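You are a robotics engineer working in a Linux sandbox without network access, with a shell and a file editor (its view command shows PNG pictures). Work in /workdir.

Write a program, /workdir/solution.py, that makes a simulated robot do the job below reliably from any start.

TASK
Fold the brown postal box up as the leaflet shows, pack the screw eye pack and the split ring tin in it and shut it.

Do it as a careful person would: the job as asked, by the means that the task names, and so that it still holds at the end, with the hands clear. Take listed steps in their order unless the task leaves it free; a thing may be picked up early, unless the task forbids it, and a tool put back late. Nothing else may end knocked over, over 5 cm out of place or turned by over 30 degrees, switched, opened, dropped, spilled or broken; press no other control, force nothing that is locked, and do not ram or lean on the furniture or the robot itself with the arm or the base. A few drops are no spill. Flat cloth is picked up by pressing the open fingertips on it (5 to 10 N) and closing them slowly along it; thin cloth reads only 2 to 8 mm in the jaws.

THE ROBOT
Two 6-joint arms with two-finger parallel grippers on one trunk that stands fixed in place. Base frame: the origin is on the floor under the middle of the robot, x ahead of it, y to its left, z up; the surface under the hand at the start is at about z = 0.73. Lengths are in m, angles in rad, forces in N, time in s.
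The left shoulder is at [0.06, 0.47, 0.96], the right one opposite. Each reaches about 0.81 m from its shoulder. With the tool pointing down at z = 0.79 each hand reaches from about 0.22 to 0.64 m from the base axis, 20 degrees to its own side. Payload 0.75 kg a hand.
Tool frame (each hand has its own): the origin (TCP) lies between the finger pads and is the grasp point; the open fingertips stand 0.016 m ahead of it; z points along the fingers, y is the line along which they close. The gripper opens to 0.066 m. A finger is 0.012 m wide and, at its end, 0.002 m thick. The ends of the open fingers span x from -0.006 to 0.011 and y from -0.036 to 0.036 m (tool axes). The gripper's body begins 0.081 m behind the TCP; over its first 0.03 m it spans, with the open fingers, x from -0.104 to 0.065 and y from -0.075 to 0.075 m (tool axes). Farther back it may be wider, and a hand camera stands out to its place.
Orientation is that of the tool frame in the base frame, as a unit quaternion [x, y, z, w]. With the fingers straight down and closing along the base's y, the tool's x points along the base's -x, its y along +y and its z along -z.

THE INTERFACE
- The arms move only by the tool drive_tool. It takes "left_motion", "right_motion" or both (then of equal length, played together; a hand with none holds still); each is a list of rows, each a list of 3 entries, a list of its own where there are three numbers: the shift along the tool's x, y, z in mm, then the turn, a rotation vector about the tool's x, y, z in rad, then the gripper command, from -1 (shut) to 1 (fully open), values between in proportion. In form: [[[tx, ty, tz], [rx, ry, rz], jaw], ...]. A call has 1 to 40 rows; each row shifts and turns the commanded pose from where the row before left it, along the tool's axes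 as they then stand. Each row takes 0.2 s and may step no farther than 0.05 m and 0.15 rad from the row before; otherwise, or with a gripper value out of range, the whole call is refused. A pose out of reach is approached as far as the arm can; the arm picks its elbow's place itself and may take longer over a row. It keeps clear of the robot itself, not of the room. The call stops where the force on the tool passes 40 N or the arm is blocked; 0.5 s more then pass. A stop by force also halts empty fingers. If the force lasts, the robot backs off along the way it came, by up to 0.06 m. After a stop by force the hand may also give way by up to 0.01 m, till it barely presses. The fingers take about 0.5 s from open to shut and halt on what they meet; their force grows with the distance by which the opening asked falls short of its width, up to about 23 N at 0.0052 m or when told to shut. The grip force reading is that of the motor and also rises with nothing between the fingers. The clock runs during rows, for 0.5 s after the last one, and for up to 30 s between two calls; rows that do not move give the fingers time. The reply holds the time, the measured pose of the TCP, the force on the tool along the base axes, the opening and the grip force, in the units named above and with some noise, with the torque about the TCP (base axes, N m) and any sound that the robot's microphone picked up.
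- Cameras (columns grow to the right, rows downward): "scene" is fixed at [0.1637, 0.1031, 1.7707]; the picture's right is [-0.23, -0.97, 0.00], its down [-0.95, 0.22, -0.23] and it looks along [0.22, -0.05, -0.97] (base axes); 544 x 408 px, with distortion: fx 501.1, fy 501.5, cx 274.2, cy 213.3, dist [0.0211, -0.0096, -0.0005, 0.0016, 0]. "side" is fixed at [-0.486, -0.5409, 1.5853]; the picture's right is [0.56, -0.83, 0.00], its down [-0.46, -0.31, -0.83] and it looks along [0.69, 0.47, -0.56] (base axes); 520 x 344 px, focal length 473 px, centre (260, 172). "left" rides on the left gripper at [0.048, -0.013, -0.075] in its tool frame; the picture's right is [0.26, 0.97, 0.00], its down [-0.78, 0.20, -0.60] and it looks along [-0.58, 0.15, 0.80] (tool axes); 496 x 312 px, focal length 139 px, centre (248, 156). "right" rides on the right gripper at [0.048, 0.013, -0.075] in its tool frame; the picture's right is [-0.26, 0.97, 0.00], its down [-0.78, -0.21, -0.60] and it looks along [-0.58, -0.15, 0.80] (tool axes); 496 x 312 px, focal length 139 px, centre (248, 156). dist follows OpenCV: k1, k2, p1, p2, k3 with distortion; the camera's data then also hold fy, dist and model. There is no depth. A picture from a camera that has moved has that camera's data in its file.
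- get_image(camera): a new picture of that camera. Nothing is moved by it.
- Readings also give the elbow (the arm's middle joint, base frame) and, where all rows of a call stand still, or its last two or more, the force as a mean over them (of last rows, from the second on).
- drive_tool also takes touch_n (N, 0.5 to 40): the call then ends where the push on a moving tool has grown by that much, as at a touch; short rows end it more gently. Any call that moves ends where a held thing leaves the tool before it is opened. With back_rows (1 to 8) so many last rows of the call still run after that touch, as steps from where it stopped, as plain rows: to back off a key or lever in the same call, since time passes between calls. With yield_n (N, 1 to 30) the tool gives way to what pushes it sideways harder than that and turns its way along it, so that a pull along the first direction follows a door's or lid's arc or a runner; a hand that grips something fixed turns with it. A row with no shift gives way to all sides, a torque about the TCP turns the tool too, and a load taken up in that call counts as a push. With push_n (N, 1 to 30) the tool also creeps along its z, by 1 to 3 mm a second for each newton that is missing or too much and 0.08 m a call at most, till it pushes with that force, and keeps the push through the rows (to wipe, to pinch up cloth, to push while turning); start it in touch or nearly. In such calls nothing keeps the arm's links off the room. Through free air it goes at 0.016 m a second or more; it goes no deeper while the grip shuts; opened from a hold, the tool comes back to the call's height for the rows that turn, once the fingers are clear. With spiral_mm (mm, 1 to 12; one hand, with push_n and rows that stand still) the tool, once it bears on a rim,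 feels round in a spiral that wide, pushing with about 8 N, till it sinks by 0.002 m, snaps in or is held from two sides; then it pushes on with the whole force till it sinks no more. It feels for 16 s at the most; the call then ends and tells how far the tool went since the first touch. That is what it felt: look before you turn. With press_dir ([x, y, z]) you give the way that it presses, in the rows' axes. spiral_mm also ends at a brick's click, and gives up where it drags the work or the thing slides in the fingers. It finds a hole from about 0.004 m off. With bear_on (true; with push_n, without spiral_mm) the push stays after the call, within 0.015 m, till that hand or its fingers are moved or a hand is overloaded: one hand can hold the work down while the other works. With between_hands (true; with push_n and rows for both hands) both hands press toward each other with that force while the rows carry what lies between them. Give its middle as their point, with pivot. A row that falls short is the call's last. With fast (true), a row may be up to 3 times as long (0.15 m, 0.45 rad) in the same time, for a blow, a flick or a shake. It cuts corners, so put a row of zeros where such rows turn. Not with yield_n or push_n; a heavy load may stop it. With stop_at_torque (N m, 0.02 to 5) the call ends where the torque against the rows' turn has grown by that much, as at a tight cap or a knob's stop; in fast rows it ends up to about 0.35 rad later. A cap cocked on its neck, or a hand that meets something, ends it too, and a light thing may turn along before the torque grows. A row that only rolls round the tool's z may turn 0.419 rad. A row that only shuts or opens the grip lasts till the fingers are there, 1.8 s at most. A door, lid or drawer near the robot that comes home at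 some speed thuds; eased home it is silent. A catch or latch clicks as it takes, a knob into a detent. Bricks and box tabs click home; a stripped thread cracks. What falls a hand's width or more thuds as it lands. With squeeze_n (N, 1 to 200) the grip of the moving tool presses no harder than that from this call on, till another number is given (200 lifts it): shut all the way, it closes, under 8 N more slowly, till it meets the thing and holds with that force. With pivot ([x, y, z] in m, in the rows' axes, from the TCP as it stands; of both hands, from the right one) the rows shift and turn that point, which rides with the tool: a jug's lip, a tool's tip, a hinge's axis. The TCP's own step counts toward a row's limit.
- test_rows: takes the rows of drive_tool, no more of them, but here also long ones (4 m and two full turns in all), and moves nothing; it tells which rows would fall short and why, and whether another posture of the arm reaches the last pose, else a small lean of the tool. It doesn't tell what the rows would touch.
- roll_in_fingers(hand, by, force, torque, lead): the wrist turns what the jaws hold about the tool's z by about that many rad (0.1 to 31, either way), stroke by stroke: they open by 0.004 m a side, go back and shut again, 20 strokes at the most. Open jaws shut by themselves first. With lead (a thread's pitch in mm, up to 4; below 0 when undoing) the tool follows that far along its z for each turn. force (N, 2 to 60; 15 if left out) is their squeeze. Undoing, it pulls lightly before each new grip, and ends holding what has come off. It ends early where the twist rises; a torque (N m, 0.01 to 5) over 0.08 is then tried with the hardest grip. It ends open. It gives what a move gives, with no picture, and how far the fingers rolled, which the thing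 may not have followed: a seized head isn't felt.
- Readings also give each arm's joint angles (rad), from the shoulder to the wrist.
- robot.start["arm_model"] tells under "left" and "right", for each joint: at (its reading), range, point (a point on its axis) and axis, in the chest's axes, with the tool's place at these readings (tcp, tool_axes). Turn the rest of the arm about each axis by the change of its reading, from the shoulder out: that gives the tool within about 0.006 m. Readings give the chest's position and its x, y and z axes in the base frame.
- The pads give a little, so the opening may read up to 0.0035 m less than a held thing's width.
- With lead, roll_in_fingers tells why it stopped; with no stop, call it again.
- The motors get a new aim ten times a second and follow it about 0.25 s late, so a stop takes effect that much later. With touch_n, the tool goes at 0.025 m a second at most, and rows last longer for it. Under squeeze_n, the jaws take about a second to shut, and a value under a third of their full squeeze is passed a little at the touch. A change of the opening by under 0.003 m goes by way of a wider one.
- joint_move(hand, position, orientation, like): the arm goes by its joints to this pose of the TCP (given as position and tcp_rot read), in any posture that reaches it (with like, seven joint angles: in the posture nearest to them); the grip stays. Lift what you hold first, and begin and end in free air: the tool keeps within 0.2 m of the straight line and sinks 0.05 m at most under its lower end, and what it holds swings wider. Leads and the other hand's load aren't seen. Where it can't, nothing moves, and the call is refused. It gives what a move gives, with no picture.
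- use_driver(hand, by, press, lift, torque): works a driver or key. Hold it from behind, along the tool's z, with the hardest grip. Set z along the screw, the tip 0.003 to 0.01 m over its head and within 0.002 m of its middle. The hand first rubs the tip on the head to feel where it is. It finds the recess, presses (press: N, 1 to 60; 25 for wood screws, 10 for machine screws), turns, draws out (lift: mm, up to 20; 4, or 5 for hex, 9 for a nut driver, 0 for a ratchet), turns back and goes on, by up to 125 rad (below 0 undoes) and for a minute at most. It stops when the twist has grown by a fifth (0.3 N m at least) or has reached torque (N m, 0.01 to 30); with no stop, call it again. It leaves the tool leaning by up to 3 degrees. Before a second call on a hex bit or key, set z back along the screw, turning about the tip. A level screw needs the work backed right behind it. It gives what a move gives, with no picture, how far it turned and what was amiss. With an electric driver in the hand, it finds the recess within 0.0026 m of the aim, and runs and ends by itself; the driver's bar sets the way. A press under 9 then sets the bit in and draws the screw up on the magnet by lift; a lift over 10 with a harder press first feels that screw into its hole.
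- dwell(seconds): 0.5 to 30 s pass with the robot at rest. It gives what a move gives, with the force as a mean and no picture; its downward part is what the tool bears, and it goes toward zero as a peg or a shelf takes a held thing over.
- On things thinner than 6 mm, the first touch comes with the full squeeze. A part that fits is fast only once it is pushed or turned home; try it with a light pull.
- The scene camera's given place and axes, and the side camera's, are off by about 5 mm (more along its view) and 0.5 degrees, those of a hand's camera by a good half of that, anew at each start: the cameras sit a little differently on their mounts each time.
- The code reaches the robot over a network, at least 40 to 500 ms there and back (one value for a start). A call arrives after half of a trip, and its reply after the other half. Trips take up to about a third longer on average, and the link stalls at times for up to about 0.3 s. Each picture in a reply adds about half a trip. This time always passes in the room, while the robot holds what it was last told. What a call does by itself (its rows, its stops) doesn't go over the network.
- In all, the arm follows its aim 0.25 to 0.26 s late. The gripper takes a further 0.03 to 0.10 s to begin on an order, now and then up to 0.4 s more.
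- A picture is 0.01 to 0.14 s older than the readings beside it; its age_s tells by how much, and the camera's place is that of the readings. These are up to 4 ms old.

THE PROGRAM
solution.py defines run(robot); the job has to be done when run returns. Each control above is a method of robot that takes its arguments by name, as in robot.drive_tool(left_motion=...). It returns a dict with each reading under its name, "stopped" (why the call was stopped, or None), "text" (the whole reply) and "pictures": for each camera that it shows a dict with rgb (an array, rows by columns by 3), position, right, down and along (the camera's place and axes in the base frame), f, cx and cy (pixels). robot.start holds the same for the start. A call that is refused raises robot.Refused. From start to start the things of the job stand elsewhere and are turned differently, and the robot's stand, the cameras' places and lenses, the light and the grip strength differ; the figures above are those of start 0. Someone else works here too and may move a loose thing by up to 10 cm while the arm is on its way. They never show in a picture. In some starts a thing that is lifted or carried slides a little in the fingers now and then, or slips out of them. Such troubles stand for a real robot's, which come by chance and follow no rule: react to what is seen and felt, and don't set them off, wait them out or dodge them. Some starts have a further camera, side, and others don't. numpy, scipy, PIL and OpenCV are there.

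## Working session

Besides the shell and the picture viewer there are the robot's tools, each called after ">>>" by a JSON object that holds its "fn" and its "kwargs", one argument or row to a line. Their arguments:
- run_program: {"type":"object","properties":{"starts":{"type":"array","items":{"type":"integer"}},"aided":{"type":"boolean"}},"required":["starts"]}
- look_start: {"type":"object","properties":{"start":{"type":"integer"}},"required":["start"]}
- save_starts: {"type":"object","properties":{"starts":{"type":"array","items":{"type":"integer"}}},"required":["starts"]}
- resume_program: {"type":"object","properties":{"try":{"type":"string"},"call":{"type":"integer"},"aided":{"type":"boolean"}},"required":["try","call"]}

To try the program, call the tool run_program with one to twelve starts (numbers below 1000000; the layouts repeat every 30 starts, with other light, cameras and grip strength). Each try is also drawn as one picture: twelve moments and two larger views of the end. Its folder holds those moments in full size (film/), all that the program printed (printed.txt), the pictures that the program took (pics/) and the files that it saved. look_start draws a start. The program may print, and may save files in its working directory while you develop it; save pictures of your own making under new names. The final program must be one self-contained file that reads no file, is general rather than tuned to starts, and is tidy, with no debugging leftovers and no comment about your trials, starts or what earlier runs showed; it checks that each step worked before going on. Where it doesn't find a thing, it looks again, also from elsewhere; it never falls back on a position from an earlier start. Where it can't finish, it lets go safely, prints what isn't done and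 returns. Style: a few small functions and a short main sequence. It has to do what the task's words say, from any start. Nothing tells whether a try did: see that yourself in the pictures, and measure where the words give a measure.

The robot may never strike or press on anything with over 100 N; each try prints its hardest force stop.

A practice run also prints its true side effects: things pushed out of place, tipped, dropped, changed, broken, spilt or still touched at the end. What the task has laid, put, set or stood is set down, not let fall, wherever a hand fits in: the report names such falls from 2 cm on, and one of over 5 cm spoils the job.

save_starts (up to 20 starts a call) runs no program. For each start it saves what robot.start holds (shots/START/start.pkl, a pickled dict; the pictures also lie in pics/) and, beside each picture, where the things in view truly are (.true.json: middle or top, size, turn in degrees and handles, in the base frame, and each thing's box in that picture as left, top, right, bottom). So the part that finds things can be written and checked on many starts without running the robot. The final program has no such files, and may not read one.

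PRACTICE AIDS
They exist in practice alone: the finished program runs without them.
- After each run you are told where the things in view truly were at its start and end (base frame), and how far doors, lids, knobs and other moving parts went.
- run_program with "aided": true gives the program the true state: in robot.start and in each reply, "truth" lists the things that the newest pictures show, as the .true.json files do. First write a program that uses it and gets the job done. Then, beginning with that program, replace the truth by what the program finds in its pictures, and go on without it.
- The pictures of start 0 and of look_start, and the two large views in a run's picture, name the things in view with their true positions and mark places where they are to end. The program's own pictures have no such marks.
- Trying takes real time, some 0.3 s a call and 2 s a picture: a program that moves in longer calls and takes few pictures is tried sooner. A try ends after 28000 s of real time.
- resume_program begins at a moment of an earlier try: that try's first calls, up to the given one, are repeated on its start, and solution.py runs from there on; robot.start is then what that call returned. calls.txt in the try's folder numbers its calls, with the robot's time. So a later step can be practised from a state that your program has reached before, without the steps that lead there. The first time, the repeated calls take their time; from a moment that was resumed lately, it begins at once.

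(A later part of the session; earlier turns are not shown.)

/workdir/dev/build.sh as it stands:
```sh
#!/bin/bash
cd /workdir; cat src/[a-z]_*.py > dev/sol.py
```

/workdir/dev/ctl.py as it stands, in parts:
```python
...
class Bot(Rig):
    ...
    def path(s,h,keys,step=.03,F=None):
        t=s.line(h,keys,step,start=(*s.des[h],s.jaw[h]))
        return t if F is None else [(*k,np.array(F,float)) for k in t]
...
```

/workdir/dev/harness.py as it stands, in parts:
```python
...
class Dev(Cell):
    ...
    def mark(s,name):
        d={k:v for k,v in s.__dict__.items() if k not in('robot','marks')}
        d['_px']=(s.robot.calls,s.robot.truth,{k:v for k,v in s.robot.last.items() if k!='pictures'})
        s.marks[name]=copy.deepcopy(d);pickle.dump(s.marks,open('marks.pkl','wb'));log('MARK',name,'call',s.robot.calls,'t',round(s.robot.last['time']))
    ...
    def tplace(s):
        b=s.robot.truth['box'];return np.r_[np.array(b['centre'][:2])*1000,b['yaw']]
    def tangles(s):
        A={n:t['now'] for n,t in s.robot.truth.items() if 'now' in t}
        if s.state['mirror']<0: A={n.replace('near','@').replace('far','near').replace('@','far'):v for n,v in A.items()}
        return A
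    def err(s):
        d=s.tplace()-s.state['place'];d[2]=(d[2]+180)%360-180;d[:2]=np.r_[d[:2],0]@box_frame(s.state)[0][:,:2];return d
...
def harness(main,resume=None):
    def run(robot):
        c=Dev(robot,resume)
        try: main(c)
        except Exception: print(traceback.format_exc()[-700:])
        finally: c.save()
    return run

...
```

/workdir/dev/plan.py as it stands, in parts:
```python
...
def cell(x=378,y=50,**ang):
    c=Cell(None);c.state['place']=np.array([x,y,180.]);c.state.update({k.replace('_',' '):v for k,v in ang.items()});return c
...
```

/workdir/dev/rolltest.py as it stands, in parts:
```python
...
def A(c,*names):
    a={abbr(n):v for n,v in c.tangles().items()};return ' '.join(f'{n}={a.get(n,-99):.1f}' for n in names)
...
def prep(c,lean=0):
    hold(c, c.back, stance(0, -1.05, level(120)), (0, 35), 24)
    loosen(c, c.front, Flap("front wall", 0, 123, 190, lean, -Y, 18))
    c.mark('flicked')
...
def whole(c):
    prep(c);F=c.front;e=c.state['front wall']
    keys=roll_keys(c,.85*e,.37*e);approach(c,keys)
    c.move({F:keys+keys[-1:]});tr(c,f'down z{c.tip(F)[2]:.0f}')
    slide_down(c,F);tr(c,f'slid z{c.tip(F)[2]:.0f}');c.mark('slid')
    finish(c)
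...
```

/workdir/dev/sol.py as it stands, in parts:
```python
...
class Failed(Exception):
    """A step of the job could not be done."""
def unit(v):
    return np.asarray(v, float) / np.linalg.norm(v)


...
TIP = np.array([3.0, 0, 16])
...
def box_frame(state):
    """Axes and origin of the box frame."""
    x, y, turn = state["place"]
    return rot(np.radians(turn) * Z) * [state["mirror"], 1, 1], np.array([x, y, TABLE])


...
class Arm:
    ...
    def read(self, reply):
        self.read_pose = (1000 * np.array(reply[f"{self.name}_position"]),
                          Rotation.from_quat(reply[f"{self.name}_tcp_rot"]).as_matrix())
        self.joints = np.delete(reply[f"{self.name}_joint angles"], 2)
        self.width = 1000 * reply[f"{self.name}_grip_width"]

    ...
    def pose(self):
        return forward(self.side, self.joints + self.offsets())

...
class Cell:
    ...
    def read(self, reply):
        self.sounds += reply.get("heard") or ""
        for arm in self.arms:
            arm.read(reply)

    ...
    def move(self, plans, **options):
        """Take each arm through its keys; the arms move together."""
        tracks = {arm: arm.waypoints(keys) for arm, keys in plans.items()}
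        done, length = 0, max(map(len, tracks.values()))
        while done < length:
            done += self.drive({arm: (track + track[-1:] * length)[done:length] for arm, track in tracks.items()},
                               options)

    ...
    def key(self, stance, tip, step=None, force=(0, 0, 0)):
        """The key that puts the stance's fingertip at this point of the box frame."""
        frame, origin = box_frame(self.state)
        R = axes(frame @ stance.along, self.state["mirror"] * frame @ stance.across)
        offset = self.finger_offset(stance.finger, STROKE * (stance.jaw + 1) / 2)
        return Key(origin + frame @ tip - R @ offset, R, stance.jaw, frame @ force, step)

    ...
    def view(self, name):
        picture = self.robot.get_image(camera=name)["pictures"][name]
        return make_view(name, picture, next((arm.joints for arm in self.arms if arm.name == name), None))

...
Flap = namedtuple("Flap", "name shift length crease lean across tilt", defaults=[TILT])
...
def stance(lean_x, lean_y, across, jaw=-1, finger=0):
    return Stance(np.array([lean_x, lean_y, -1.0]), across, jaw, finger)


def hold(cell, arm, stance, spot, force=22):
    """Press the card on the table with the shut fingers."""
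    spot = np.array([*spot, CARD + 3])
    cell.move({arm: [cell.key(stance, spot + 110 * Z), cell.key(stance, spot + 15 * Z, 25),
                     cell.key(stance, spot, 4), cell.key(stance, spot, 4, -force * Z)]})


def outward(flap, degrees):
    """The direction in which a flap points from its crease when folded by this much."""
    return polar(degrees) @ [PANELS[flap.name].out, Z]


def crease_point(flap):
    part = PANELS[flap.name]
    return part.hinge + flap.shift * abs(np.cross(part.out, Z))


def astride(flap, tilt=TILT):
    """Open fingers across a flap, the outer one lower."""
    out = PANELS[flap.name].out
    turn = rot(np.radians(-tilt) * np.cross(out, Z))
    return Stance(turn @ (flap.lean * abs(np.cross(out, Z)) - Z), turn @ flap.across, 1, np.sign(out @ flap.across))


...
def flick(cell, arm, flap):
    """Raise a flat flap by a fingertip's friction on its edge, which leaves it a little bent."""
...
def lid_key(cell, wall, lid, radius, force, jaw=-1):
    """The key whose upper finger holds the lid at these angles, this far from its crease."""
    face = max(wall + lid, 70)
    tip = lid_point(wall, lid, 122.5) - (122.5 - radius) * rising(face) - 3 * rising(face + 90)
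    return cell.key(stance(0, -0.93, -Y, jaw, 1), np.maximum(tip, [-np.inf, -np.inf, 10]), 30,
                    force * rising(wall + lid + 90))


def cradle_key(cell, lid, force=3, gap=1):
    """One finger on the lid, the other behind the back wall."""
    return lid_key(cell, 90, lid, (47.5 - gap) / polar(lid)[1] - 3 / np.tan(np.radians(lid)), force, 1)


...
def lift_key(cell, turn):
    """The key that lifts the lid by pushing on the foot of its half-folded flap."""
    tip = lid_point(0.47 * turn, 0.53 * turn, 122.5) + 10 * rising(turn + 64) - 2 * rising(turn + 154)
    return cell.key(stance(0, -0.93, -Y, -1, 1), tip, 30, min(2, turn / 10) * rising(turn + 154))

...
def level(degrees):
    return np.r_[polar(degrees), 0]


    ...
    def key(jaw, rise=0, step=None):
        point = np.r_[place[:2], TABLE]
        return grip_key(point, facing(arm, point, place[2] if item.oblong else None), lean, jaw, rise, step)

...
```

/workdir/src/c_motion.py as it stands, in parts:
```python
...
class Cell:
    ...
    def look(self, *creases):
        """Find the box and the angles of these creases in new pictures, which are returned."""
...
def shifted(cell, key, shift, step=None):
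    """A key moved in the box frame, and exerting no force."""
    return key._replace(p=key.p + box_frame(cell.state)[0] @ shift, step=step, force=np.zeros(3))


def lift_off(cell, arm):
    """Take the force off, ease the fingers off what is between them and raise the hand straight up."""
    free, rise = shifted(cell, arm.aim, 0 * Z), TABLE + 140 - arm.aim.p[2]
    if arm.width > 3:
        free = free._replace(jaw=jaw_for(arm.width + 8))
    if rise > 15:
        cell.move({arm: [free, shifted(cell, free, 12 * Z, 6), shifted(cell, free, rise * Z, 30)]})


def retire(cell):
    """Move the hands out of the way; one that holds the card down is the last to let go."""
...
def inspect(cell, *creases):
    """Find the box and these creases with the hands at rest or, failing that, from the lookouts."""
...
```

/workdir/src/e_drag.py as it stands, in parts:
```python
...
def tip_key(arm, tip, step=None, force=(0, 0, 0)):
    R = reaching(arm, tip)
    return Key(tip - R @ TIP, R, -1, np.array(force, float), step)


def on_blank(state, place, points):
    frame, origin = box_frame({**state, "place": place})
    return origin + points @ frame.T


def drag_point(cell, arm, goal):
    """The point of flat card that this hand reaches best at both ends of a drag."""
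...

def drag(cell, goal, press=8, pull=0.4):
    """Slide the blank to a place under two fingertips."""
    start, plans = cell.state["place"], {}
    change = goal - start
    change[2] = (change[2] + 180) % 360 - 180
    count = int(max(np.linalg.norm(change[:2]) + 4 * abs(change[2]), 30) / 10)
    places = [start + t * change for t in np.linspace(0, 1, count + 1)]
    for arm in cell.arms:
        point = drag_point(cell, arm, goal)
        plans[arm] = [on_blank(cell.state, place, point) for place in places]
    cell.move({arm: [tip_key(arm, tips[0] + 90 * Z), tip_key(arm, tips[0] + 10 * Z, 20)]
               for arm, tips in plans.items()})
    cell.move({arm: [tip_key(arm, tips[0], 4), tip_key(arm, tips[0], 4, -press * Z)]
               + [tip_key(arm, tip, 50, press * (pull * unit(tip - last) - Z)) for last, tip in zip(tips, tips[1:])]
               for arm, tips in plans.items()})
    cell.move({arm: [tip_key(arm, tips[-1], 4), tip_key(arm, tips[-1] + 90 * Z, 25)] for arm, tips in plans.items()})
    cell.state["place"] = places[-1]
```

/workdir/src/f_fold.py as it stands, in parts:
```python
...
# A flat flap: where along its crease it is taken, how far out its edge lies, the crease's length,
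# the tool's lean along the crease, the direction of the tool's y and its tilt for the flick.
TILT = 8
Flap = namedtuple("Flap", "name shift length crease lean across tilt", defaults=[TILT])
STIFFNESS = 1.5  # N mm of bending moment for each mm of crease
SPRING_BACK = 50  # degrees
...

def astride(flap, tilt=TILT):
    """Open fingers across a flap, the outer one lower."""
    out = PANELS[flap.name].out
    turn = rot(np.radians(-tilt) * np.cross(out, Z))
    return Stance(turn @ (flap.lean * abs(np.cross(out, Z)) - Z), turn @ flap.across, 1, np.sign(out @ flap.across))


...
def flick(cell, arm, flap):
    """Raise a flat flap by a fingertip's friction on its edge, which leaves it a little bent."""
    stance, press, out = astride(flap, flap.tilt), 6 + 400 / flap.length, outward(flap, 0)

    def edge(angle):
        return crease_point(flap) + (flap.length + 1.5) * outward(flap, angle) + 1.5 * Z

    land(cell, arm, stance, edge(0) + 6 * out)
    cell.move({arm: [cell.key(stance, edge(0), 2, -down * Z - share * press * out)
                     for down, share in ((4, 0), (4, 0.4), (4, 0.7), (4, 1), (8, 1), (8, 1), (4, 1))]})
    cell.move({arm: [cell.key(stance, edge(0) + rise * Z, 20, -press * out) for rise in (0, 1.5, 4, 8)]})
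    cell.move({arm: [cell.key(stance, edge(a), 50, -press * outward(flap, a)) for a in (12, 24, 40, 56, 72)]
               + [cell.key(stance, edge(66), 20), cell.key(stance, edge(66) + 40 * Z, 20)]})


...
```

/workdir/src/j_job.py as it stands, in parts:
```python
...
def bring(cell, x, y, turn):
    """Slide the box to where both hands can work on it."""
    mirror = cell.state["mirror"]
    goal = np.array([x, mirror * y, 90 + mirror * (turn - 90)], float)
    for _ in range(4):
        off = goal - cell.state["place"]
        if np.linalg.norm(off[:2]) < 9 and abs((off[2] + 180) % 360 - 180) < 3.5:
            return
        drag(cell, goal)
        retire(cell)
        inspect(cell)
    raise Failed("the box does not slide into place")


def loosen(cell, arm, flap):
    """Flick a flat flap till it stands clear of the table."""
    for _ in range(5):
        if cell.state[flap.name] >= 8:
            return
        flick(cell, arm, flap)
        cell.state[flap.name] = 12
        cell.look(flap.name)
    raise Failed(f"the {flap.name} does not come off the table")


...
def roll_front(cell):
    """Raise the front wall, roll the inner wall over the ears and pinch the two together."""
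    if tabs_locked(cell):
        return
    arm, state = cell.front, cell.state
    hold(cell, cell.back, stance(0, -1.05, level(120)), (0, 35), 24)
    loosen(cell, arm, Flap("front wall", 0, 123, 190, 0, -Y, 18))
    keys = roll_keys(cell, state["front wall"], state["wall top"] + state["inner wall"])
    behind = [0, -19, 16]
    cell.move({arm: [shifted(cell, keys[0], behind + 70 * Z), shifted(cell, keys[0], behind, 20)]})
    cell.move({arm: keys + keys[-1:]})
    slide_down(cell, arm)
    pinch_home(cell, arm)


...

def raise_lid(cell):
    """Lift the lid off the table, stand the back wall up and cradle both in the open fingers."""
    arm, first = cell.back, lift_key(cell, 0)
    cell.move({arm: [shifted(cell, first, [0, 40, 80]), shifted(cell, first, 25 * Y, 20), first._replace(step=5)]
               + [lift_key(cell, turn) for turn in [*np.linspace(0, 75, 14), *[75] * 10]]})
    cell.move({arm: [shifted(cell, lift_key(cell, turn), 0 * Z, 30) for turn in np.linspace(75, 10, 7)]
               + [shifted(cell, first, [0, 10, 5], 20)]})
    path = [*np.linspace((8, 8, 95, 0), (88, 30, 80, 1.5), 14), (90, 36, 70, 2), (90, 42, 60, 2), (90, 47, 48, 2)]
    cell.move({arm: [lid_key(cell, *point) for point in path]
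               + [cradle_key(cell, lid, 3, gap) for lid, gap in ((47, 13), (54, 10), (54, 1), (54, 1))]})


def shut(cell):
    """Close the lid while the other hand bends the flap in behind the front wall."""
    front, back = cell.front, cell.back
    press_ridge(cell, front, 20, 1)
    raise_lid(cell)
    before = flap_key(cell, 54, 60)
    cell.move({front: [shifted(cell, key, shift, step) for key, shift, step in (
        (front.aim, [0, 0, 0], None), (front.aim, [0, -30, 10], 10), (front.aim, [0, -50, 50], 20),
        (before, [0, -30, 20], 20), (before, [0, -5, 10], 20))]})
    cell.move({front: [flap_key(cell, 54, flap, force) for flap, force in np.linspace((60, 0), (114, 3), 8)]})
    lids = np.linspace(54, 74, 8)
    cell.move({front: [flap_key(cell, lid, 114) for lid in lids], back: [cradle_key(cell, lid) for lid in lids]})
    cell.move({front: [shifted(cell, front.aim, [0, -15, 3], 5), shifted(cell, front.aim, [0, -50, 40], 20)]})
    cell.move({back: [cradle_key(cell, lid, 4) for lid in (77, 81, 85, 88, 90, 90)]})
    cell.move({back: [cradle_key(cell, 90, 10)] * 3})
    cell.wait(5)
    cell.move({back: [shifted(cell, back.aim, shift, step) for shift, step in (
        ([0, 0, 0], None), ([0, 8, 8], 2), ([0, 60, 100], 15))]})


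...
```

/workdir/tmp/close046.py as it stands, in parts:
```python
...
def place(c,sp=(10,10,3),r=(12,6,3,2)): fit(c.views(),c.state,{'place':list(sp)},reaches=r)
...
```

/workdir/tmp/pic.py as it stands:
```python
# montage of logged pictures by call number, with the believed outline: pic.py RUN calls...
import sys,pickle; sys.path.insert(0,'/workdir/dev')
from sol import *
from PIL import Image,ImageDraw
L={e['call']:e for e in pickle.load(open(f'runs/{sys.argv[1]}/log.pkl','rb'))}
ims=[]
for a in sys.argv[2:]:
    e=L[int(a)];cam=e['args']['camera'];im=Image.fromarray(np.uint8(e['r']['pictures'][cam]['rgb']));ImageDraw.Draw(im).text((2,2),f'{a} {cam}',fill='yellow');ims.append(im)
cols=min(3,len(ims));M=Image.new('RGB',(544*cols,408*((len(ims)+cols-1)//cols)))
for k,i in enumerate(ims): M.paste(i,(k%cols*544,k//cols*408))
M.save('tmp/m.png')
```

```bash
cd /workdir; grep MARK runs/058_start3/log.txt | tr '\n' ';'; echo; cat > dev/flicktest.py <<'E'
from harness import *
from rolltest import A,tr
FW=Flap("front wall", 0, 123, 190, 0, -Y, 18)
def part(c,arc,press=9.3,tilt=18,slow=(0,1.5,4,8),tag='',dr=0,trace=False):
    arm,flap=c.front,FW
    st,out=astride(flap,tilt),outward(flap,0)
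    def edge(a,d=0): return crease_point(flap)+(flap.length+1.5-d)*outward(flap,a)+1.5*Z
    c.move({arm:[c.key(st,edge(0)+6*out+50*Z),c.key(st,edge(0)+6*out+9*Z,25),c.key(st,edge(0)+6*out,2)]})
    c.move({arm:[c.key(st,edge(0),2,-down*Z-share*press*out) for down,share in ((4,0),(4,.4),(4,.7),(4,1),(8,1),(8,1),(4,1))]})
    c.move({arm:[c.key(st,edge(0)+r*Z,20,-press*out) for r in slow]})
    s=A(c,'fw','wt','iw')
    for seg in arc:
        c.move({arm:[c.key(st,edge(a,dr),50,-press*outward(flap,a)) for a in seg]})
        s+=f' | {seg[-1]}: '+A(c,'fw','wt','iw')+f' e{((arm.pose()[0]-arm.aim.p)@box_frame(c.state)[0]).round().astype(int)[1:]}'
    a=arc[-1][-1]
    c.move({arm:[c.key(st,edge(a/2),20),c.key(st,edge(a/2)+25*outward(flap,0),20),c.key(st,edge(0)+25*out+50*Z,30)]})
    print(tag,f'P{press} T{tilt}',s,'| after',A(c,'fw','wt','iw'))
def main(c):
    hold(c, c.back, stance(0, -1.05, level(120)), (0, 35), 24);c.mark('held')
    part(c,[(7,),(10,),(14,),(18,),(24,)])
    part(c,[(12,)]);part(c,[(12,24)]);part(c,[(12,24,40)])
    part(c,[(7,),(10,),(14,),(18,),(24,)],press=6)
    part(c,[(12,24)],press=6);part(c,[(12,24)],press=13)
    part(c,[(7,),(10,),(14,),(18,),(24,)],press=13)
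    part(c,[(22,40)]);part(c,[(12,24)],tilt=35);part(c,[(12,24)],tilt=5)
E
cat > solution.py <<'E'
import sys; sys.path.insert(0,'/workdir/dev')
from harness import *
import flicktest
run=harness(flicktest.main,('058_start3',7))
E
dev/build.sh
```

```text
MARK 1 call 31 t 58;MARK 2 call 47 t 104;MARK 3 call 56 t 112;MARK 4 call 97 t 199;MARK 5 call 134 t 282;MARK 6 call 176 t 387;MARK 7 call 220 t 503;MARK 8 call 278 t 634;MARK 9 call 284 t 648;MARK 10 call 325 t 736;MARK 11 call 356 t 808;MARK 12 call 377 t 866;MARK 13 call 423 t 984;MARK 14 call 460 t 1038;MARK 15 call 479 t 1094;
```

>>> {"fn": "resume_program", "kwargs": {
  "try": "058_start3",
  "call": 220,
  "aided": true
}}

```text
start 3: the program ran to its end; ended at 634 s after 68 calls; force stops 0; side effects: post box is still touched; picture: runs/059_start3/film.png
truly, at the start (base frame, m): brown postal box middle [0.346, -0.012, 0.731], turned 147.0 degrees; screw eye pack middle [0.49, 0.289, 0.738], turned -160.0 degrees; brown postal box inside top [0.346, -0.014, 0.733], turned 147.0 degrees; split ring tin middle [0.265, -0.452, 0.738], turned 176.0 degrees; brown postal box front wall middle [0.399, 0.068, 0.731], turned to -0.0 degrees (shut 90.0, open 0.0); brown postal box wall top middle [0.417, 0.096, 0.731], turned to -0.0 degrees (shut 90.0, open 0.0); brown postal box right front ear middle [0.292, 0.135, 0.731], turned to -0.0 degrees (shut 90.0, open 0.0); brown postal box left lid wing middle [0.337, -0.234, 0.731], turned to 0.0 degrees (shut 90.0, open 0.0); brown postal box inner wall middle [0.435, 0.123, 0.731], turned to -0.0 degrees (shut 90.0, open 0.0); brown postal box right side middle [0.241, 0.057, 0.731], turned to -0.0 degrees (shut 90.0, open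 0.0); brown postal box left back ear middle [0.401, -0.159, 0.731], turned to 0.0 degrees (shut 90.0, open 0.0); brown postal box back wall middle [0.294, -0.093, 0.731], turned to -0.0 degrees (shut 90.0, open 0.0); brown postal box left front ear middle [0.503, -0.004, 0.731], turned to -0.0 degrees (shut 90.0, open 0.0); brown postal box right back ear middle [0.19, -0.02, 0.731], turned to 0.0 degrees (shut 90.0, open 0.0); brown postal box lid middle [0.244, -0.169, 0.731], turned to -0.0 degrees (shut 90.0, open 0.0); brown postal box left side middle [0.452, -0.081, 0.731], turned to -0.0 degrees (shut 90.0, open 0.0)
truly, at the end (base frame, m): brown postal box middle [0.385, 0.021, 0.731], turned 179.0 degrees; screw eye pack middle [0.422, 0.479, 0.738], turned -178.0 degrees; brown postal box inside top [0.385, 0.019, 0.733], turned 179.0 degrees; split ring tin middle [0.265, -0.452, 0.738], turned 176.0 degrees; brown postal box back wall middle [0.384, -0.075, 0.732], turned to 0.3 degrees (shut 90.0, open 0.0); brown postal box inner wall middle [0.386, 0.18, 0.755], turned to 1.3 degrees (shut 90.0, open 0.0); brown postal box right back ear middle [0.317, -0.043, 0.761], turned to 87.4 degrees (shut 90.0, open 0.0); brown postal box left back ear middle [0.451, -0.044, 0.761], turned to 87.4 degrees (shut 90.0, open 0.0); brown postal box wall top middle [0.386, 0.149, 0.746], turned to 1.2 degrees (shut 90.0, open 0.0); brown postal box right side middle [0.288, 0.022, 0.761], turned to 90.2 degrees (shut 90.0, open 0.0); brown postal box front wall middle [0.386, 0.117, 0.738], turned to 13.3 degrees (shut 90.0, open 0.0); brown postal box left side middle [0.481, 0.02, 0.761], turned to 90.4 degrees (shut 90.0, open 0.0); brown postal box right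 front ear middle [0.318, 0.087, 0.761], turned to 86.2 degrees (shut 90.0, open 0.0); brown postal box left front ear middle [0.452, 0.086, 0.761], turned to 86.4 degrees (shut 90.0, open 0.0); brown postal box lid middle [0.383, -0.166, 0.732], turned to -0.3 degrees (shut 90.0, open 0.0); brown postal box right lid wing middle [0.27, -0.168, 0.732], turned to 0.3 degrees (shut 90.0, open 0.0)
truly, parts that move: brown postal box front wall turns from 90 (shut) to 0 (open) degrees: -0 at the start, -0 to 36 on the way, 13.3 at the end; brown postal box wall top turns from 90 (shut) to 0 (open) degrees: -0 at the start, -0.4 to 10.7 on the way, 1.2 at the end; brown postal box right front ear turns from 90 (shut) to 0 (open) degrees: -0 at the start, -68.6 to 154.8 on the way, 86.2 at the end; brown postal box left lid wing turns from 90 (shut) to 0 (open) degrees: 0 at the start, 0 to 0.2 on the way, 0.2 at the end; brown postal box inner wall turns from 90 (shut) to 0 (open) degrees: -0 at the start, -0.3 to 9.7 on the way, 1.3 at the end; brown postal box right side turns from 90 (shut) to 0 (open) degrees: -0 at the start, -0 to 158.2 on the way, 90.2 at the end; brown postal box left back ear turns from 90 (shut) to 0 (open) degrees: 0 at the start, -74.6 to 156.1 on the way, 87.4 at the end; brown postal box back wall turns from 90 (shut) to 0 (open) degrees: -0 at the start, -0.1 to 0.3 on the way, 0.3 at the end
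 P9.3 T18 fw=2.2 wt=1.1 iw=0.8 | 7: fw=3.6 wt=3.7 iw=3.4 e[ 3 -2] | 10: fw=5.4 wt=4.9 iw=4.4 e[ 2 -3] | 14: fw=0.2 wt=0.2 iw=0.3 e[15  1] | 18: fw=0.2 wt=0.2 iw=0.3 e[14  0] | 24: fw=0.2 wt=0.2 iw=0.3 e[12 -1] | after fw=0.2 wt=0.2 iw=0.3
 P9.3 T18 fw=2.9 wt=1.7 iw=1.4 | 12: fw=7.5 wt=6.2 iw=5.6 e[ 3 -1] | after fw=0.1 wt=0.7 iw=0.8
 P9.3 T18 fw=3.0 wt=1.6 iw=1.2 | 24: fw=15.2 wt=10.7 iw=9.7 e[ 4 -2] | after fw=0.3 wt=-0.0 iw=0.1
 P9.3 T18 fw=3.7 wt=0.5 iw=0.2 | 40: fw=31.5 wt=10.6 iw=9.6 e[ 5 -4] | after fw=10.2 wt=0.7 iw=0.8
 P6 T18 fw=12.2 wt=0.7 iw=0.8 | 7: fw=14.0 wt=0.8 iw=0.8 e[11  0] | 10: fw=15.5 wt=1.3 iw=1.0 e[10  0] | 14: fw=17.6 wt=2.0 iw=1.6 e[8 0] | 18: fw=20.0 wt=2.8 iw=2.3 e[ 7 -1] | 24: fw=23.8 wt=4.1 iw=3.5 e[ 7 -2] | after fw=11.3 wt=1.2 iw=1.2
 P6 T18 fw=12.8 wt=1.1 iw=1.2 | 24: fw=23.1 wt=3.9 iw=3.3 e[ 6 -4] | after fw=11.0 wt=1.0 iw=1.1
 P13 T18 fw=18.1 wt=2.2 iw=1.8 | 24: fw=27.6 wt=5.4 iw=4.7 e[17 -3] | after fw=11.5 wt=1.2 iw=1.3
 P13 T18 fw=17.9 wt=2.0 iw=1.7 | 7: fw=19.9 wt=2.7 iw=2.3 e[22  3] | 10: fw=20.9 wt=3.1 iw=2.7 e[20  2] | 14: fw=22.3 wt=3.6 iw=3.1 e[19  1] | 18: fw=24.1 wt=4.2 iw=3.6 e[17 -2] | 24: fw=27.3 wt=5.4 iw=4.6 e[17 -3] | after fw=11.6 wt=1.2 iw=1.3
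 P9.3 T18 fw=16.4 wt=1.6 iw=1.3 | 40: fw=36.0 wt=7.2 iw=6.3 e[ 8 -5] | after fw=12.9 wt=0.8 iw=0.9
 P9.3 T35 fw=12.9 wt=0.8 iw=0.9 | 24: fw=25.8 wt=3.5 iw=3.0 e[11  0] | after fw=13.9 wt=1.2 iw=1.3
 P9.3 T5 fw=9.7 wt=-0.4 iw=-0.3 | 24: fw=25.9 wt=4.8 iw=4.2 e[8 1] | after fw=13.3 wt=1.2 iw=1.3
```

```bash
cd /workdir; cat > dev/flicktest.py <<'E'
from harness import *
from rolltest import A,tr
FW=Flap("front wall", 0, 123, 190, 0, -Y, 18)
WT=Flap("wall top", 0, 64, 190, 0, -Y, 18)
def part(c,arc,press=9.3,tilt=18,slow=(0,1.5,4,8),split=True,flap=FW):
    arm=c.front
    st,out=astride(flap,tilt),outward(flap,0)
    def edge(a): return crease_point(flap)+(flap.length+1.5)*outward(flap,a)+1.5*Z
    c.move({arm:[c.key(st,edge(0)+6*out+50*Z),c.key(st,edge(0)+6*out+9*Z,25),c.key(st,edge(0)+6*out,2)]})
    c.move({arm:[c.key(st,edge(0),2,-down*Z-share*press*out) for down,share in ((4,0),(4,.4),(4,.7),(4,1),(8,1),(8,1),(4,1))]})
    a=[c.key(st,edge(0)+r*Z,20,-press*out) for r in slow];b=[c.key(st,edge(a),50,-press*outward(flap,a)) for a in arc]
    if split: c.move({arm:a});c.move({arm:b})
    else: c.move({arm:a+b})
    T=c.tangles();s='%.0f/%.0f'%(T['front wall'],T['wall top']+T['inner wall'])
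    a=arc[-1]
    c.move({arm:[c.key(st,edge(a/2),20),c.key(st,edge(a/2)+25*outward(flap,0),20),c.key(st,edge(0)+25*out+50*Z,30)]})
    return s
V=dict(base=dict(arc=(12,22)),smooth=dict(arc=(7,11,16,22),split=False),N115=dict(arc=(12,22),press=11.5),N75=dict(arc=(12,22),press=7.5),
  sm115=dict(arc=(7,11,16,22),split=False,press=11.5),t8=dict(arc=(12,22),tilt=8),t30=dict(arc=(12,22),tilt=30),
  wt16=dict(arc=(14,22),flap=WT,press=16),wt16s=dict(arc=(12,17,22),flap=WT,press=16,split=False),wt12=dict(arc=(14,22),flap=WT,press=12.5))
def main(c):
    hold(c, c.back, stance(0, -1.05, level(120)), (0, 35), 24);c.mark('held')
    R={k:[] for k in V}
    for i in range(4):
        for k,v in V.items(): R[k].append(part(c,**v))
        print(A(c,'fw','wt','iw'),c.err())
    for k in V: print(k,*R[k])
E
```

```text
(no output)
```

>>> {"fn": "resume_program", "kwargs": {
  "try": "058_start3",
  "call": 220,
  "aided": true
}}

```text
start 3: the program ran to its end; ended at 913 s after 189 calls; force stops 0; side effects: post box is still touched; picture: runs/060_start3/film.png
truly, at the start (base frame, m): brown postal box middle [0.346, -0.012, 0.731], turned 147.0 degrees; screw eye pack middle [0.49, 0.289, 0.738], turned -160.0 degrees; brown postal box inside top [0.346, -0.014, 0.733], turned 147.0 degrees; split ring tin middle [0.265, -0.452, 0.738], turned 176.0 degrees; brown postal box front wall middle [0.399, 0.068, 0.731], turned to -0.0 degrees (shut 90.0, open 0.0); brown postal box wall top middle [0.417, 0.096, 0.731], turned to -0.0 degrees (shut 90.0, open 0.0); brown postal box right front ear middle [0.292, 0.135, 0.731], turned to -0.0 degrees (shut 90.0, open 0.0); brown postal box left lid wing middle [0.337, -0.234, 0.731], turned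 to 0.0 degrees (shut 90.0, open 0.0); brown postal box inner wall middle [0.435, 0.123, 0.731], turned to -0.0 degrees (shut 90.0, open 0.0); brown postal box right side middle [0.241, 0.057, 0.731], turned to -0.0 degrees (shut 90.0, open 0.0); brown postal box left back ear middle [0.401, -0.159, 0.731], turned to 0.0 degrees (shut 90.0, open 0.0); brown postal box back wall middle [0.294, -0.093, 0.731], turned to -0.0 degrees (shut 90.0, open 0.0); brown postal box left front ear middle [0.503, -0.004, 0.731], turned to -0.0 degrees (shut 90.0, open 0.0); brown postal box right back ear middle [0.19, -0.02, 0.731], turned to 0.0 degrees (shut 90.0, open 0.0); brown postal box lid middle [0.244, -0.169, 0.731], turned to -0.0 degrees (shut 90.0, open 0.0); brown postal box left side middle [0.452, -0.081, 0.731], turned to -0.0 degrees (shut 90.0, open 0.0)
truly, at the end (base frame, m): brown postal box middle [0.384, 0.007, 0.731], turned -179.0 degrees; screw eye pack middle [0.422, 0.479, 0.738], turned -178.0 degrees; brown postal box inside top [0.384, 0.005, 0.733], turned -179.0 degrees; split ring tin middle [0.265, -0.452, 0.738], turned 176.0 degrees; brown postal box back wall middle [0.386, -0.09, 0.732], turned to 0.3 degrees (shut 90.0, open 0.0); brown postal box left back ear middle [0.452, -0.057, 0.76], turned to 86.9 degrees (shut 90.0, open 0.0); brown postal box right back ear middle [0.319, -0.059, 0.76], turned to 86.9 degrees (shut 90.0, open 0.0); brown postal box inner wall middle [0.382, 0.168, 0.733], turned to 1.1 degrees (shut 90.0, open 0.0); brown postal box left side middle [0.48, 0.008, 0.761], turned to 91.1 degrees (shut 90.0, open 0.0); brown postal box right side middle [0.288, 0.005, 0.761], turned to 91.0 degrees (shut 90.0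, open 0.0); brown postal box wall top middle [0.382, 0.136, 0.732], turned to 0.9 degrees (shut 90.0, open 0.0); brown postal box left front ear middle [0.45, 0.073, 0.76], turned to 85.7 degrees (shut 90.0, open 0.0); brown postal box right front ear middle [0.317, 0.071, 0.76], turned to 85.5 degrees (shut 90.0, open 0.0); brown postal box front wall middle [0.383, 0.103, 0.731], turned to -0.0 degrees (shut 90.0, open 0.0); brown postal box lid middle [0.387, -0.181, 0.732], turned to -0.4 degrees (shut 90.0, open 0.0); brown postal box left lid wing middle [0.501, -0.182, 0.732], turned to 0.1 degrees (shut 90.0, open 0.0)
truly, parts that move: brown postal box front wall turns from 90 (shut) to 0 (open) degrees: -0 at the start, -0 to 13.3 on the way, -0 at the end; brown postal box wall top turns from 90 (shut) to 0 (open) degrees: -0 at the start, -0.4 to 10.8 on the way, 0.9 at the end; brown postal box right front ear turns from 90 (shut) to 0 (open) degrees: -0 at the start, -0 to 86.1 on the way, 85.5 at the end; brown postal box left lid wing turns from 90 (shut) to 0 (open) degrees: 0 at the start, 0 to 0.2 on the way, 0.1 at the end; brown postal box inner wall turns from 90 (shut) to 0 (open) degrees: -0 at the start, -0.5 to 9.9 on the way, 1.1 at the end; brown postal box right side turns from 90 (shut) to 0 (open) degrees: -0 at the start, -0 to 91.9 on the way, 91 at the end; brown postal box left back ear turns from 90 (shut) to 0 (open) degrees: 0 at the start, 0 to 87.5 on the way, 86.9 at the end; brown postal box back wall turns from 90 (shut) to 0 (open) degrees: -0 at the start, -0 to 0.3 on the way, 0.3 at the end
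fw=0.2 wt=0.5 iw=0.6 [ 1.7 10.3  0.9]
fw=0.2 wt=0.5 iw=0.6 [ 0.7 14.3  0.9]
fw=0.3 wt=0.6 iw=0.7 [ 0.7 16.3  0.9]
fw=-0.0 wt=0.9 iw=1.1 [ 0.7 16.3  0.9]
base 0/1 0/1 -0/1 0/2
smooth 13/18 0/1 0/1 0/2
N115 13/21 0/1 0/2 0/1
N75 0/0 0/1 0/1 0/1
sm115 0/0 0/1 0/1 -0/2
t8 2/4 0/2 0/1 0/1
t30 1/-0 0/1 -0/2 0/1
wt16 5/11 7/10 7/9 8/10
wt16s 6/11 7/10 7/9 7/10
wt12 6/8 7/8 8/8 -0/2
```

```bash
cd /workdir; python3 - <<'E'
s=open('dev/flicktest.py').read()
s=s[:s.index('V=dict(')]+'''V=dict(base=dict(arc=(12,22)),smooth=dict(arc=(7,11,16,22),split=False),N11=dict(arc=(12,22),press=11),
  sm11=dict(arc=(7,11,16,22),split=False,press=11),fast=dict(arc=(22,),press=10),t30=dict(arc=(12,22),tilt=30,press=10),t8=dict(arc=(12,22),tilt=8,press=10))
def main(c):
    base=c.tplace()-c.state['place']
    hold(c, c.back, stance(0, -1.05, level(120)), (0, 35), 24);c.mark('held')
    R={k:[] for k in V}
    for i in range(5):
        for k,v in V.items():
            c.state['place']=c.tplace()-base;R[k].append(part(c,**v))
        print(A(c,'fw','wt','iw'),c.state['place'])
    for k in V: print(k,*R[k])
    for i in range(3):
        c.state['place']=c.tplace()-base;flick(c,c.front,WT);c.view('scene');print('wt',A(c,'fw','wt','iw'))
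'''
open('dev/flicktest.py','w').write(s)
E
```

```text
(no output)
```

>>> {"fn": "resume_program", "kwargs": {
  "try": "058_start3",
  "call": 220,
  "aided": true
}}

```text
start 3: the program ran to its end; ended at 883 s after 181 calls; force stops 0; side effects: post box is still touched; post box left back ear is still touched; picture: runs/061_start3/film.png
truly, at the start (base frame, m): brown postal box middle [0.346, -0.012, 0.731], turned 147.0 degrees; screw eye pack middle [0.49, 0.289, 0.738], turned -160.0 degrees; brown postal box inside top [0.346, -0.014, 0.733], turned 147.0 degrees; split ring tin middle [0.265, -0.452, 0.738], turned 176.0 degrees; brown postal box front wall middle [0.399, 0.068, 0.731], turned to -0.0 degrees (shut 90.0, open 0.0); brown postal box wall top middle [0.417, 0.096, 0.731], turned to -0.0 degrees (shut 90.0, open 0.0); brown postal box right front ear middle [0.292, 0.135, 0.731], turned to -0.0 degrees (shut 90.0, open 0.0); brown postal box left lid wing middle [0.337, -0.234, 0.731], turned to 0.0 degrees (shut 90.0, open 0.0); brown postal box inner wall middle [0.435, 0.123, 0.731], turned to -0.0 degrees (shut 90.0, open 0.0); brown postal box right side middle [0.241, 0.057, 0.731], turned to -0.0 degrees (shut 90.0, open 0.0); brown postal box left back ear middle [0.401, -0.159, 0.731], turned to 0.0 degrees (shut 90.0, open 0.0); brown postal box back wall middle [0.294, -0.093, 0.731], turned to -0.0 degrees (shut 90.0, open 0.0); brown postal box left front ear middle [0.503, -0.004, 0.731], turned to -0.0 degrees (shut 90.0, open 0.0); brown postal box right back ear middle [0.19, -0.02, 0.731], turned to 0.0 degrees (shut 90.0, open 0.0); brown postal box lid middle [0.244, -0.169, 0.731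], turned to -0.0 degrees (shut 90.0, open 0.0); brown postal box left side middle [0.452, -0.081, 0.731], turned to -0.0 degrees (shut 90.0, open 0.0)
truly, at the end (base frame, m): brown postal box middle [0.387, 0.002, 0.731], turned 178.0 degrees; screw eye pack middle [0.422, 0.479, 0.738], turned -178.0 degrees; brown postal box inside top [0.387, 0.001, 0.733], turned 178.0 degrees; split ring tin middle [0.265, -0.452, 0.738], turned 176.0 degrees; brown postal box back wall middle [0.383, -0.094, 0.732], turned to 0.2 degrees (shut 90.0, open 0.0); brown postal box left back ear middle [0.452, -0.062, 0.761], turned to 91.2 degrees (shut 90.0, open 0.0); brown postal box right back ear middle [0.317, -0.06, 0.761], turned to 87.0 degrees (shut 90.0, open 0.0); brown postal box left side middle [0.483, -0.001, 0.761], turned to 89.8 degrees (shut 90.0, open 0.0); brown postal box right side middle [0.29, 0.006, 0.761], turned to 89.9 degrees (shut 90.0, open 0.0); brown postal box inner wall middle [0.393, 0.163, 0.748], turned to 0.2 degrees (shut 90.0, open 0.0); brown postal box left front ear middle [0.456, 0.065, 0.761], turned to 86.0 degrees (shut 90.0, open 0.0); brown postal box right front ear middle [0.322, 0.07, 0.761], turned to 85.9 degrees (shut 90.0, open 0.0); brown postal box wall top middle [0.391, 0.131, 0.742], turned to 0.6 degrees (shut 90.0, open 0.0); brown postal box front wall middle [0.39, 0.098, 0.736], turned to 9.6 degrees (shut 90.0, open 0.0); brown postal box lid middle [0.38, -0.185, 0.732], turned to -0.2 degrees (shut 90.0, open 0.0); brown postal box left lid wing middle [0.494, -0.192, 0.732], turned to 0.1 degrees (shut 90.0, open 0.0)
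truly, parts that move: brown postal box front wall turns from 90 (shut) to 0 (open) degrees: -0 at the start, -0 to 17.5 on the way, 9.6 at the end; brown postal box wall top turns from 90 (shut) to 0 (open) degrees: -0 at the start, -0.7 to 12.1 on the way, 0.6 at the end; brown postal box right front ear turns from 90 (shut) to 0 (open) degrees: -0 at the start, -0 to 86.1 on the way, 85.9 at the end; brown postal box left lid wing turns from 90 (shut) to 0 (open) degrees: 0 at the start, 0 to 0.2 on the way, 0.1 at the end; brown postal box inner wall turns from 90 (shut) to 0 (open) degrees: -0 at the start, -0.9 to 11.3 on the way, 0.2 at the end; brown postal box right side turns from 90 (shut) to 0 (open) degrees: -0 at the start, -0 to 91.9 on the way, 89.9 at the end; brown postal box left back ear turns from 90 (shut) to 0 (open) degrees: 0 at the start, 0 to 91.3 on the way, 91.2 at the end; brown postal box back wall turns from 90 (shut) to 0 (open) degrees: -0 at the start, -0 to 0.3 on the way, 0.2 at the end
fw=0.1 wt=0.1 iw=0.2 [385.6  19.3 179.1]
fw=0.7 wt=-0.7 iw=-0.7 [386.6  15.3 178.1]
fw=0.1 wt=0.0 iw=0.2 [386.6  11.3 178.1]
fw=1.0 wt=0.5 iw=0.7 [387.6   9.3 178.1]
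fw=3.2 wt=0.6 iw=0.7 [387.6   8.3 177.1]
base 0/0 0/-0 0/0 12/20 15/17
smooth 13/19 0/1 14/20 0/-0 15/18
N11 13/21 11/22 11/23 0/-0 14/21
sm11 0/-0 13/21 13/23 0/-0 15/19
fast 0/-0 12/21 11/23 0/0 15/18
t30 -0/2 0/-1 11/22 16/19 17/17
t8 13/21 10/23 13/20 13/19 18/19
wt fw=7.3 wt=0.2 iw=-0.1
wt fw=8.8 wt=0.5 iw=0.2
wt fw=9.6 wt=0.6 iw=0.2
```

```bash
cd /workdir
python3 - <<'E'
import re
def sub(f,a,b):
    s=open(f).read();assert a in s,(f,a);open(f,'w').write(s.replace(a,b))
f='src/f_fold.py'
sub(f,'''# the tool's lean along the crease, the direction of the tool's y and its tilt for the flick.
TILT = 8
Flap = namedtuple("Flap", "name shift length crease lean across tilt", defaults=[TILT])
''','''# the tool's lean along the crease and the direction of the tool's y.
Flap = namedtuple("Flap", "name shift length crease lean across")
TILT = 8  # degrees by which the fingertips point under a flap
''')
sub(f,'def astride(flap, tilt=TILT):','def astride(flap):')
sub(f,'np.radians(-tilt)','np.radians(-TILT)')
sub(f,'astride(flap, flap.tilt), 6 + 400 / flap.length','astride(flap), 8 + 300 / flap.length')
f='src/j_job.py'
sub(f,'0, -Y, 18))','0, -Y))')
sub(f,'''    for _ in range(4):
        off = goal - cell.state["place"]
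        if np.linalg.norm(off[:2]) < 9 and abs((off[2] + 180) % 360 - 180) < 3.5:
            return
        drag(cell, goal)
        retire(cell)
        inspect(cell)
    raise Failed("the box does not slide into place")
''','''    for drags in range(5):
        off = way_to(cell, goal)
        if np.linalg.norm(off[:2]) < 9 + drags and abs(off[2]) < 3.5 + drags / 2:
            return
        drag(cell, goal)
        retire(cell)
        inspect(cell)
    raise Failed("the box does not slide into place")
''')
sub(f,'''    for _ in range(5):
        if cell.state[flap.name] >= 8:
            return
        flick(cell, arm, flap)
        cell.state[flap.name] = 12
        cell.look(flap.name)
    raise Failed(f"the {flap.name} does not come off the table")
''','''    flicks = 0
    while cell.state[flap.name] < 8:
        if flicks == 5:
            raise Failed(f"the {flap.name} does not come off the table")
        flick(cell, arm, flap)
        flicks += 1
        cell.state[flap.name] = 40
        cell.look(flap.name)
''')
s=open(f).read()
a,b=s.index('def raise_lid'),s.index('def shut')
s=s[:a]+'''def reach_behind(cell, key):
    cell.move({cell.back: [shifted(cell, key, [0, 40, 80]), shifted(cell, key, 25 * Y, 20), key._replace(step=5)]})


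def loosen_lid(cell):
    """Lift the flat lid by its flap and let it down again, which leaves it clear of the table."""
    reach_behind(cell, lift_key(cell, 0))
    cell.move({cell.back: [lift_key(cell, turn) for turn in [*np.linspace(0, 75, 14), *[75] * 10]]})
    cell.move({cell.back: [shifted(cell, lift_key(cell, turn), 0 * Z, 30) for turn in np.linspace(75, 10, 7)]
               + [shifted(cell, lift_key(cell, 0), [0, 25, 5], 20)]})
    cell.state.update({"back wall": 8, "lid": 8})


def raise_lid(cell):
    """Stand the back wall up by the lid's foot, so that the wings clear the ears, and cradle both."""
    if cell.state["back wall"] + cell.state["lid"] < 12:
        loosen_lid(cell)
    wall, lid, path = cell.state["back wall"], cell.state["lid"], []
    if wall + lid < 80:
        path = [*np.linspace((wall, lid, 95, 0), (50, 35, 80, 1.5), 10), (54, 30, 55, 2), (56, 28, 30, 2)]
        wall, lid = 58, 28
    keys = [lid_key(cell, *point) for point in [*path, *np.linspace((wall, lid, 15, 2), (90, lid, 15, 6), 8)]]
    reach_behind(cell, keys[0])
    cell.move({cell.back: keys + [lid_key(cell, 90, lid, 15, 6, 1)] * 2
               + [cradle_key(cell, 54)._replace(step=8), cradle_key(cell, 54)]})
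    check_reached(cell.back, "the back wall does not go up")


'''+s[b:]
s=s.replace('''for lid in lids]})
''','''for lid in lids]})
    check_reached(back, "the flap does not go in behind the front wall")
''')
open(f,'w').write(s)
f='src/c_motion.py'
sub(f,'''def lift_off(''','''def check_reached(arm, otherwise):
    if np.linalg.norm(arm.pose()[0] - arm.aim.p) > 15:
        raise Failed(otherwise)


def lift_off(''')
f='src/e_drag.py'
s=open(f).read()
s=s[:s.index('def drag(cell')]+'''def way_to(cell, goal):
    """The shift and the shorter turn that take the box to this place."""
    x, y, turn = goal - cell.state["place"]
    return np.array([x, y, (turn + 180) % 360 - 180])


def catch_up(arm, tip):
    """The arm's aim, moved on by as much as its fingertip lags behind this point."""
    p, R = arm.pose()
    return arm.aim._replace(p=arm.aim.p + np.clip(tip - p - R @ TIP, -12, 12) * [1, 1, 0], step=4)


def drag(cell, goal, press=8, pull=0.6):
    """Slide the blank to a place under two fingertips."""
    change = way_to(cell, goal)
    count = int(max(np.linalg.norm(change[:2]) + 4 * abs(change[2]), 30) / 10)
    places = [cell.state["place"] + t * change for t in np.linspace(0, 1, count + 1)]
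    plans = {arm: [on_blank(cell.state, place, drag_point(cell, arm, goal)) for place in places]
             for arm in cell.arms}
    cell.move({arm: [tip_key(arm, tips[0] + 90 * Z), tip_key(arm, tips[0] + 10 * Z, 20)]
               for arm, tips in plans.items()})
    cell.move({arm: [tip_key(arm, tips[0], 4), tip_key(arm, tips[0], 4, -press * Z)]
               + [tip_key(arm, tip, 50, press * (pull * unit(tip - last) - Z)) for last, tip in zip(tips, tips[1:])]
               for arm, tips in plans.items()})
    cell.move({arm: [catch_up(arm, tips[-1])] for arm, tips in plans.items()})
    cell.move({arm: [tip_key(arm, tips[-1], 4), tip_key(arm, tips[-1] + 90 * Z, 25)] for arm, tips in plans.items()})
    cell.state["place"] = places[-1]
'''
open(f,'w').write(s)
E
dev/build.sh; python3 tmp/mkset.py 058; python3 tmp/pic.py 058_start8 329 330 335 336 353 354
```

```text
230
```

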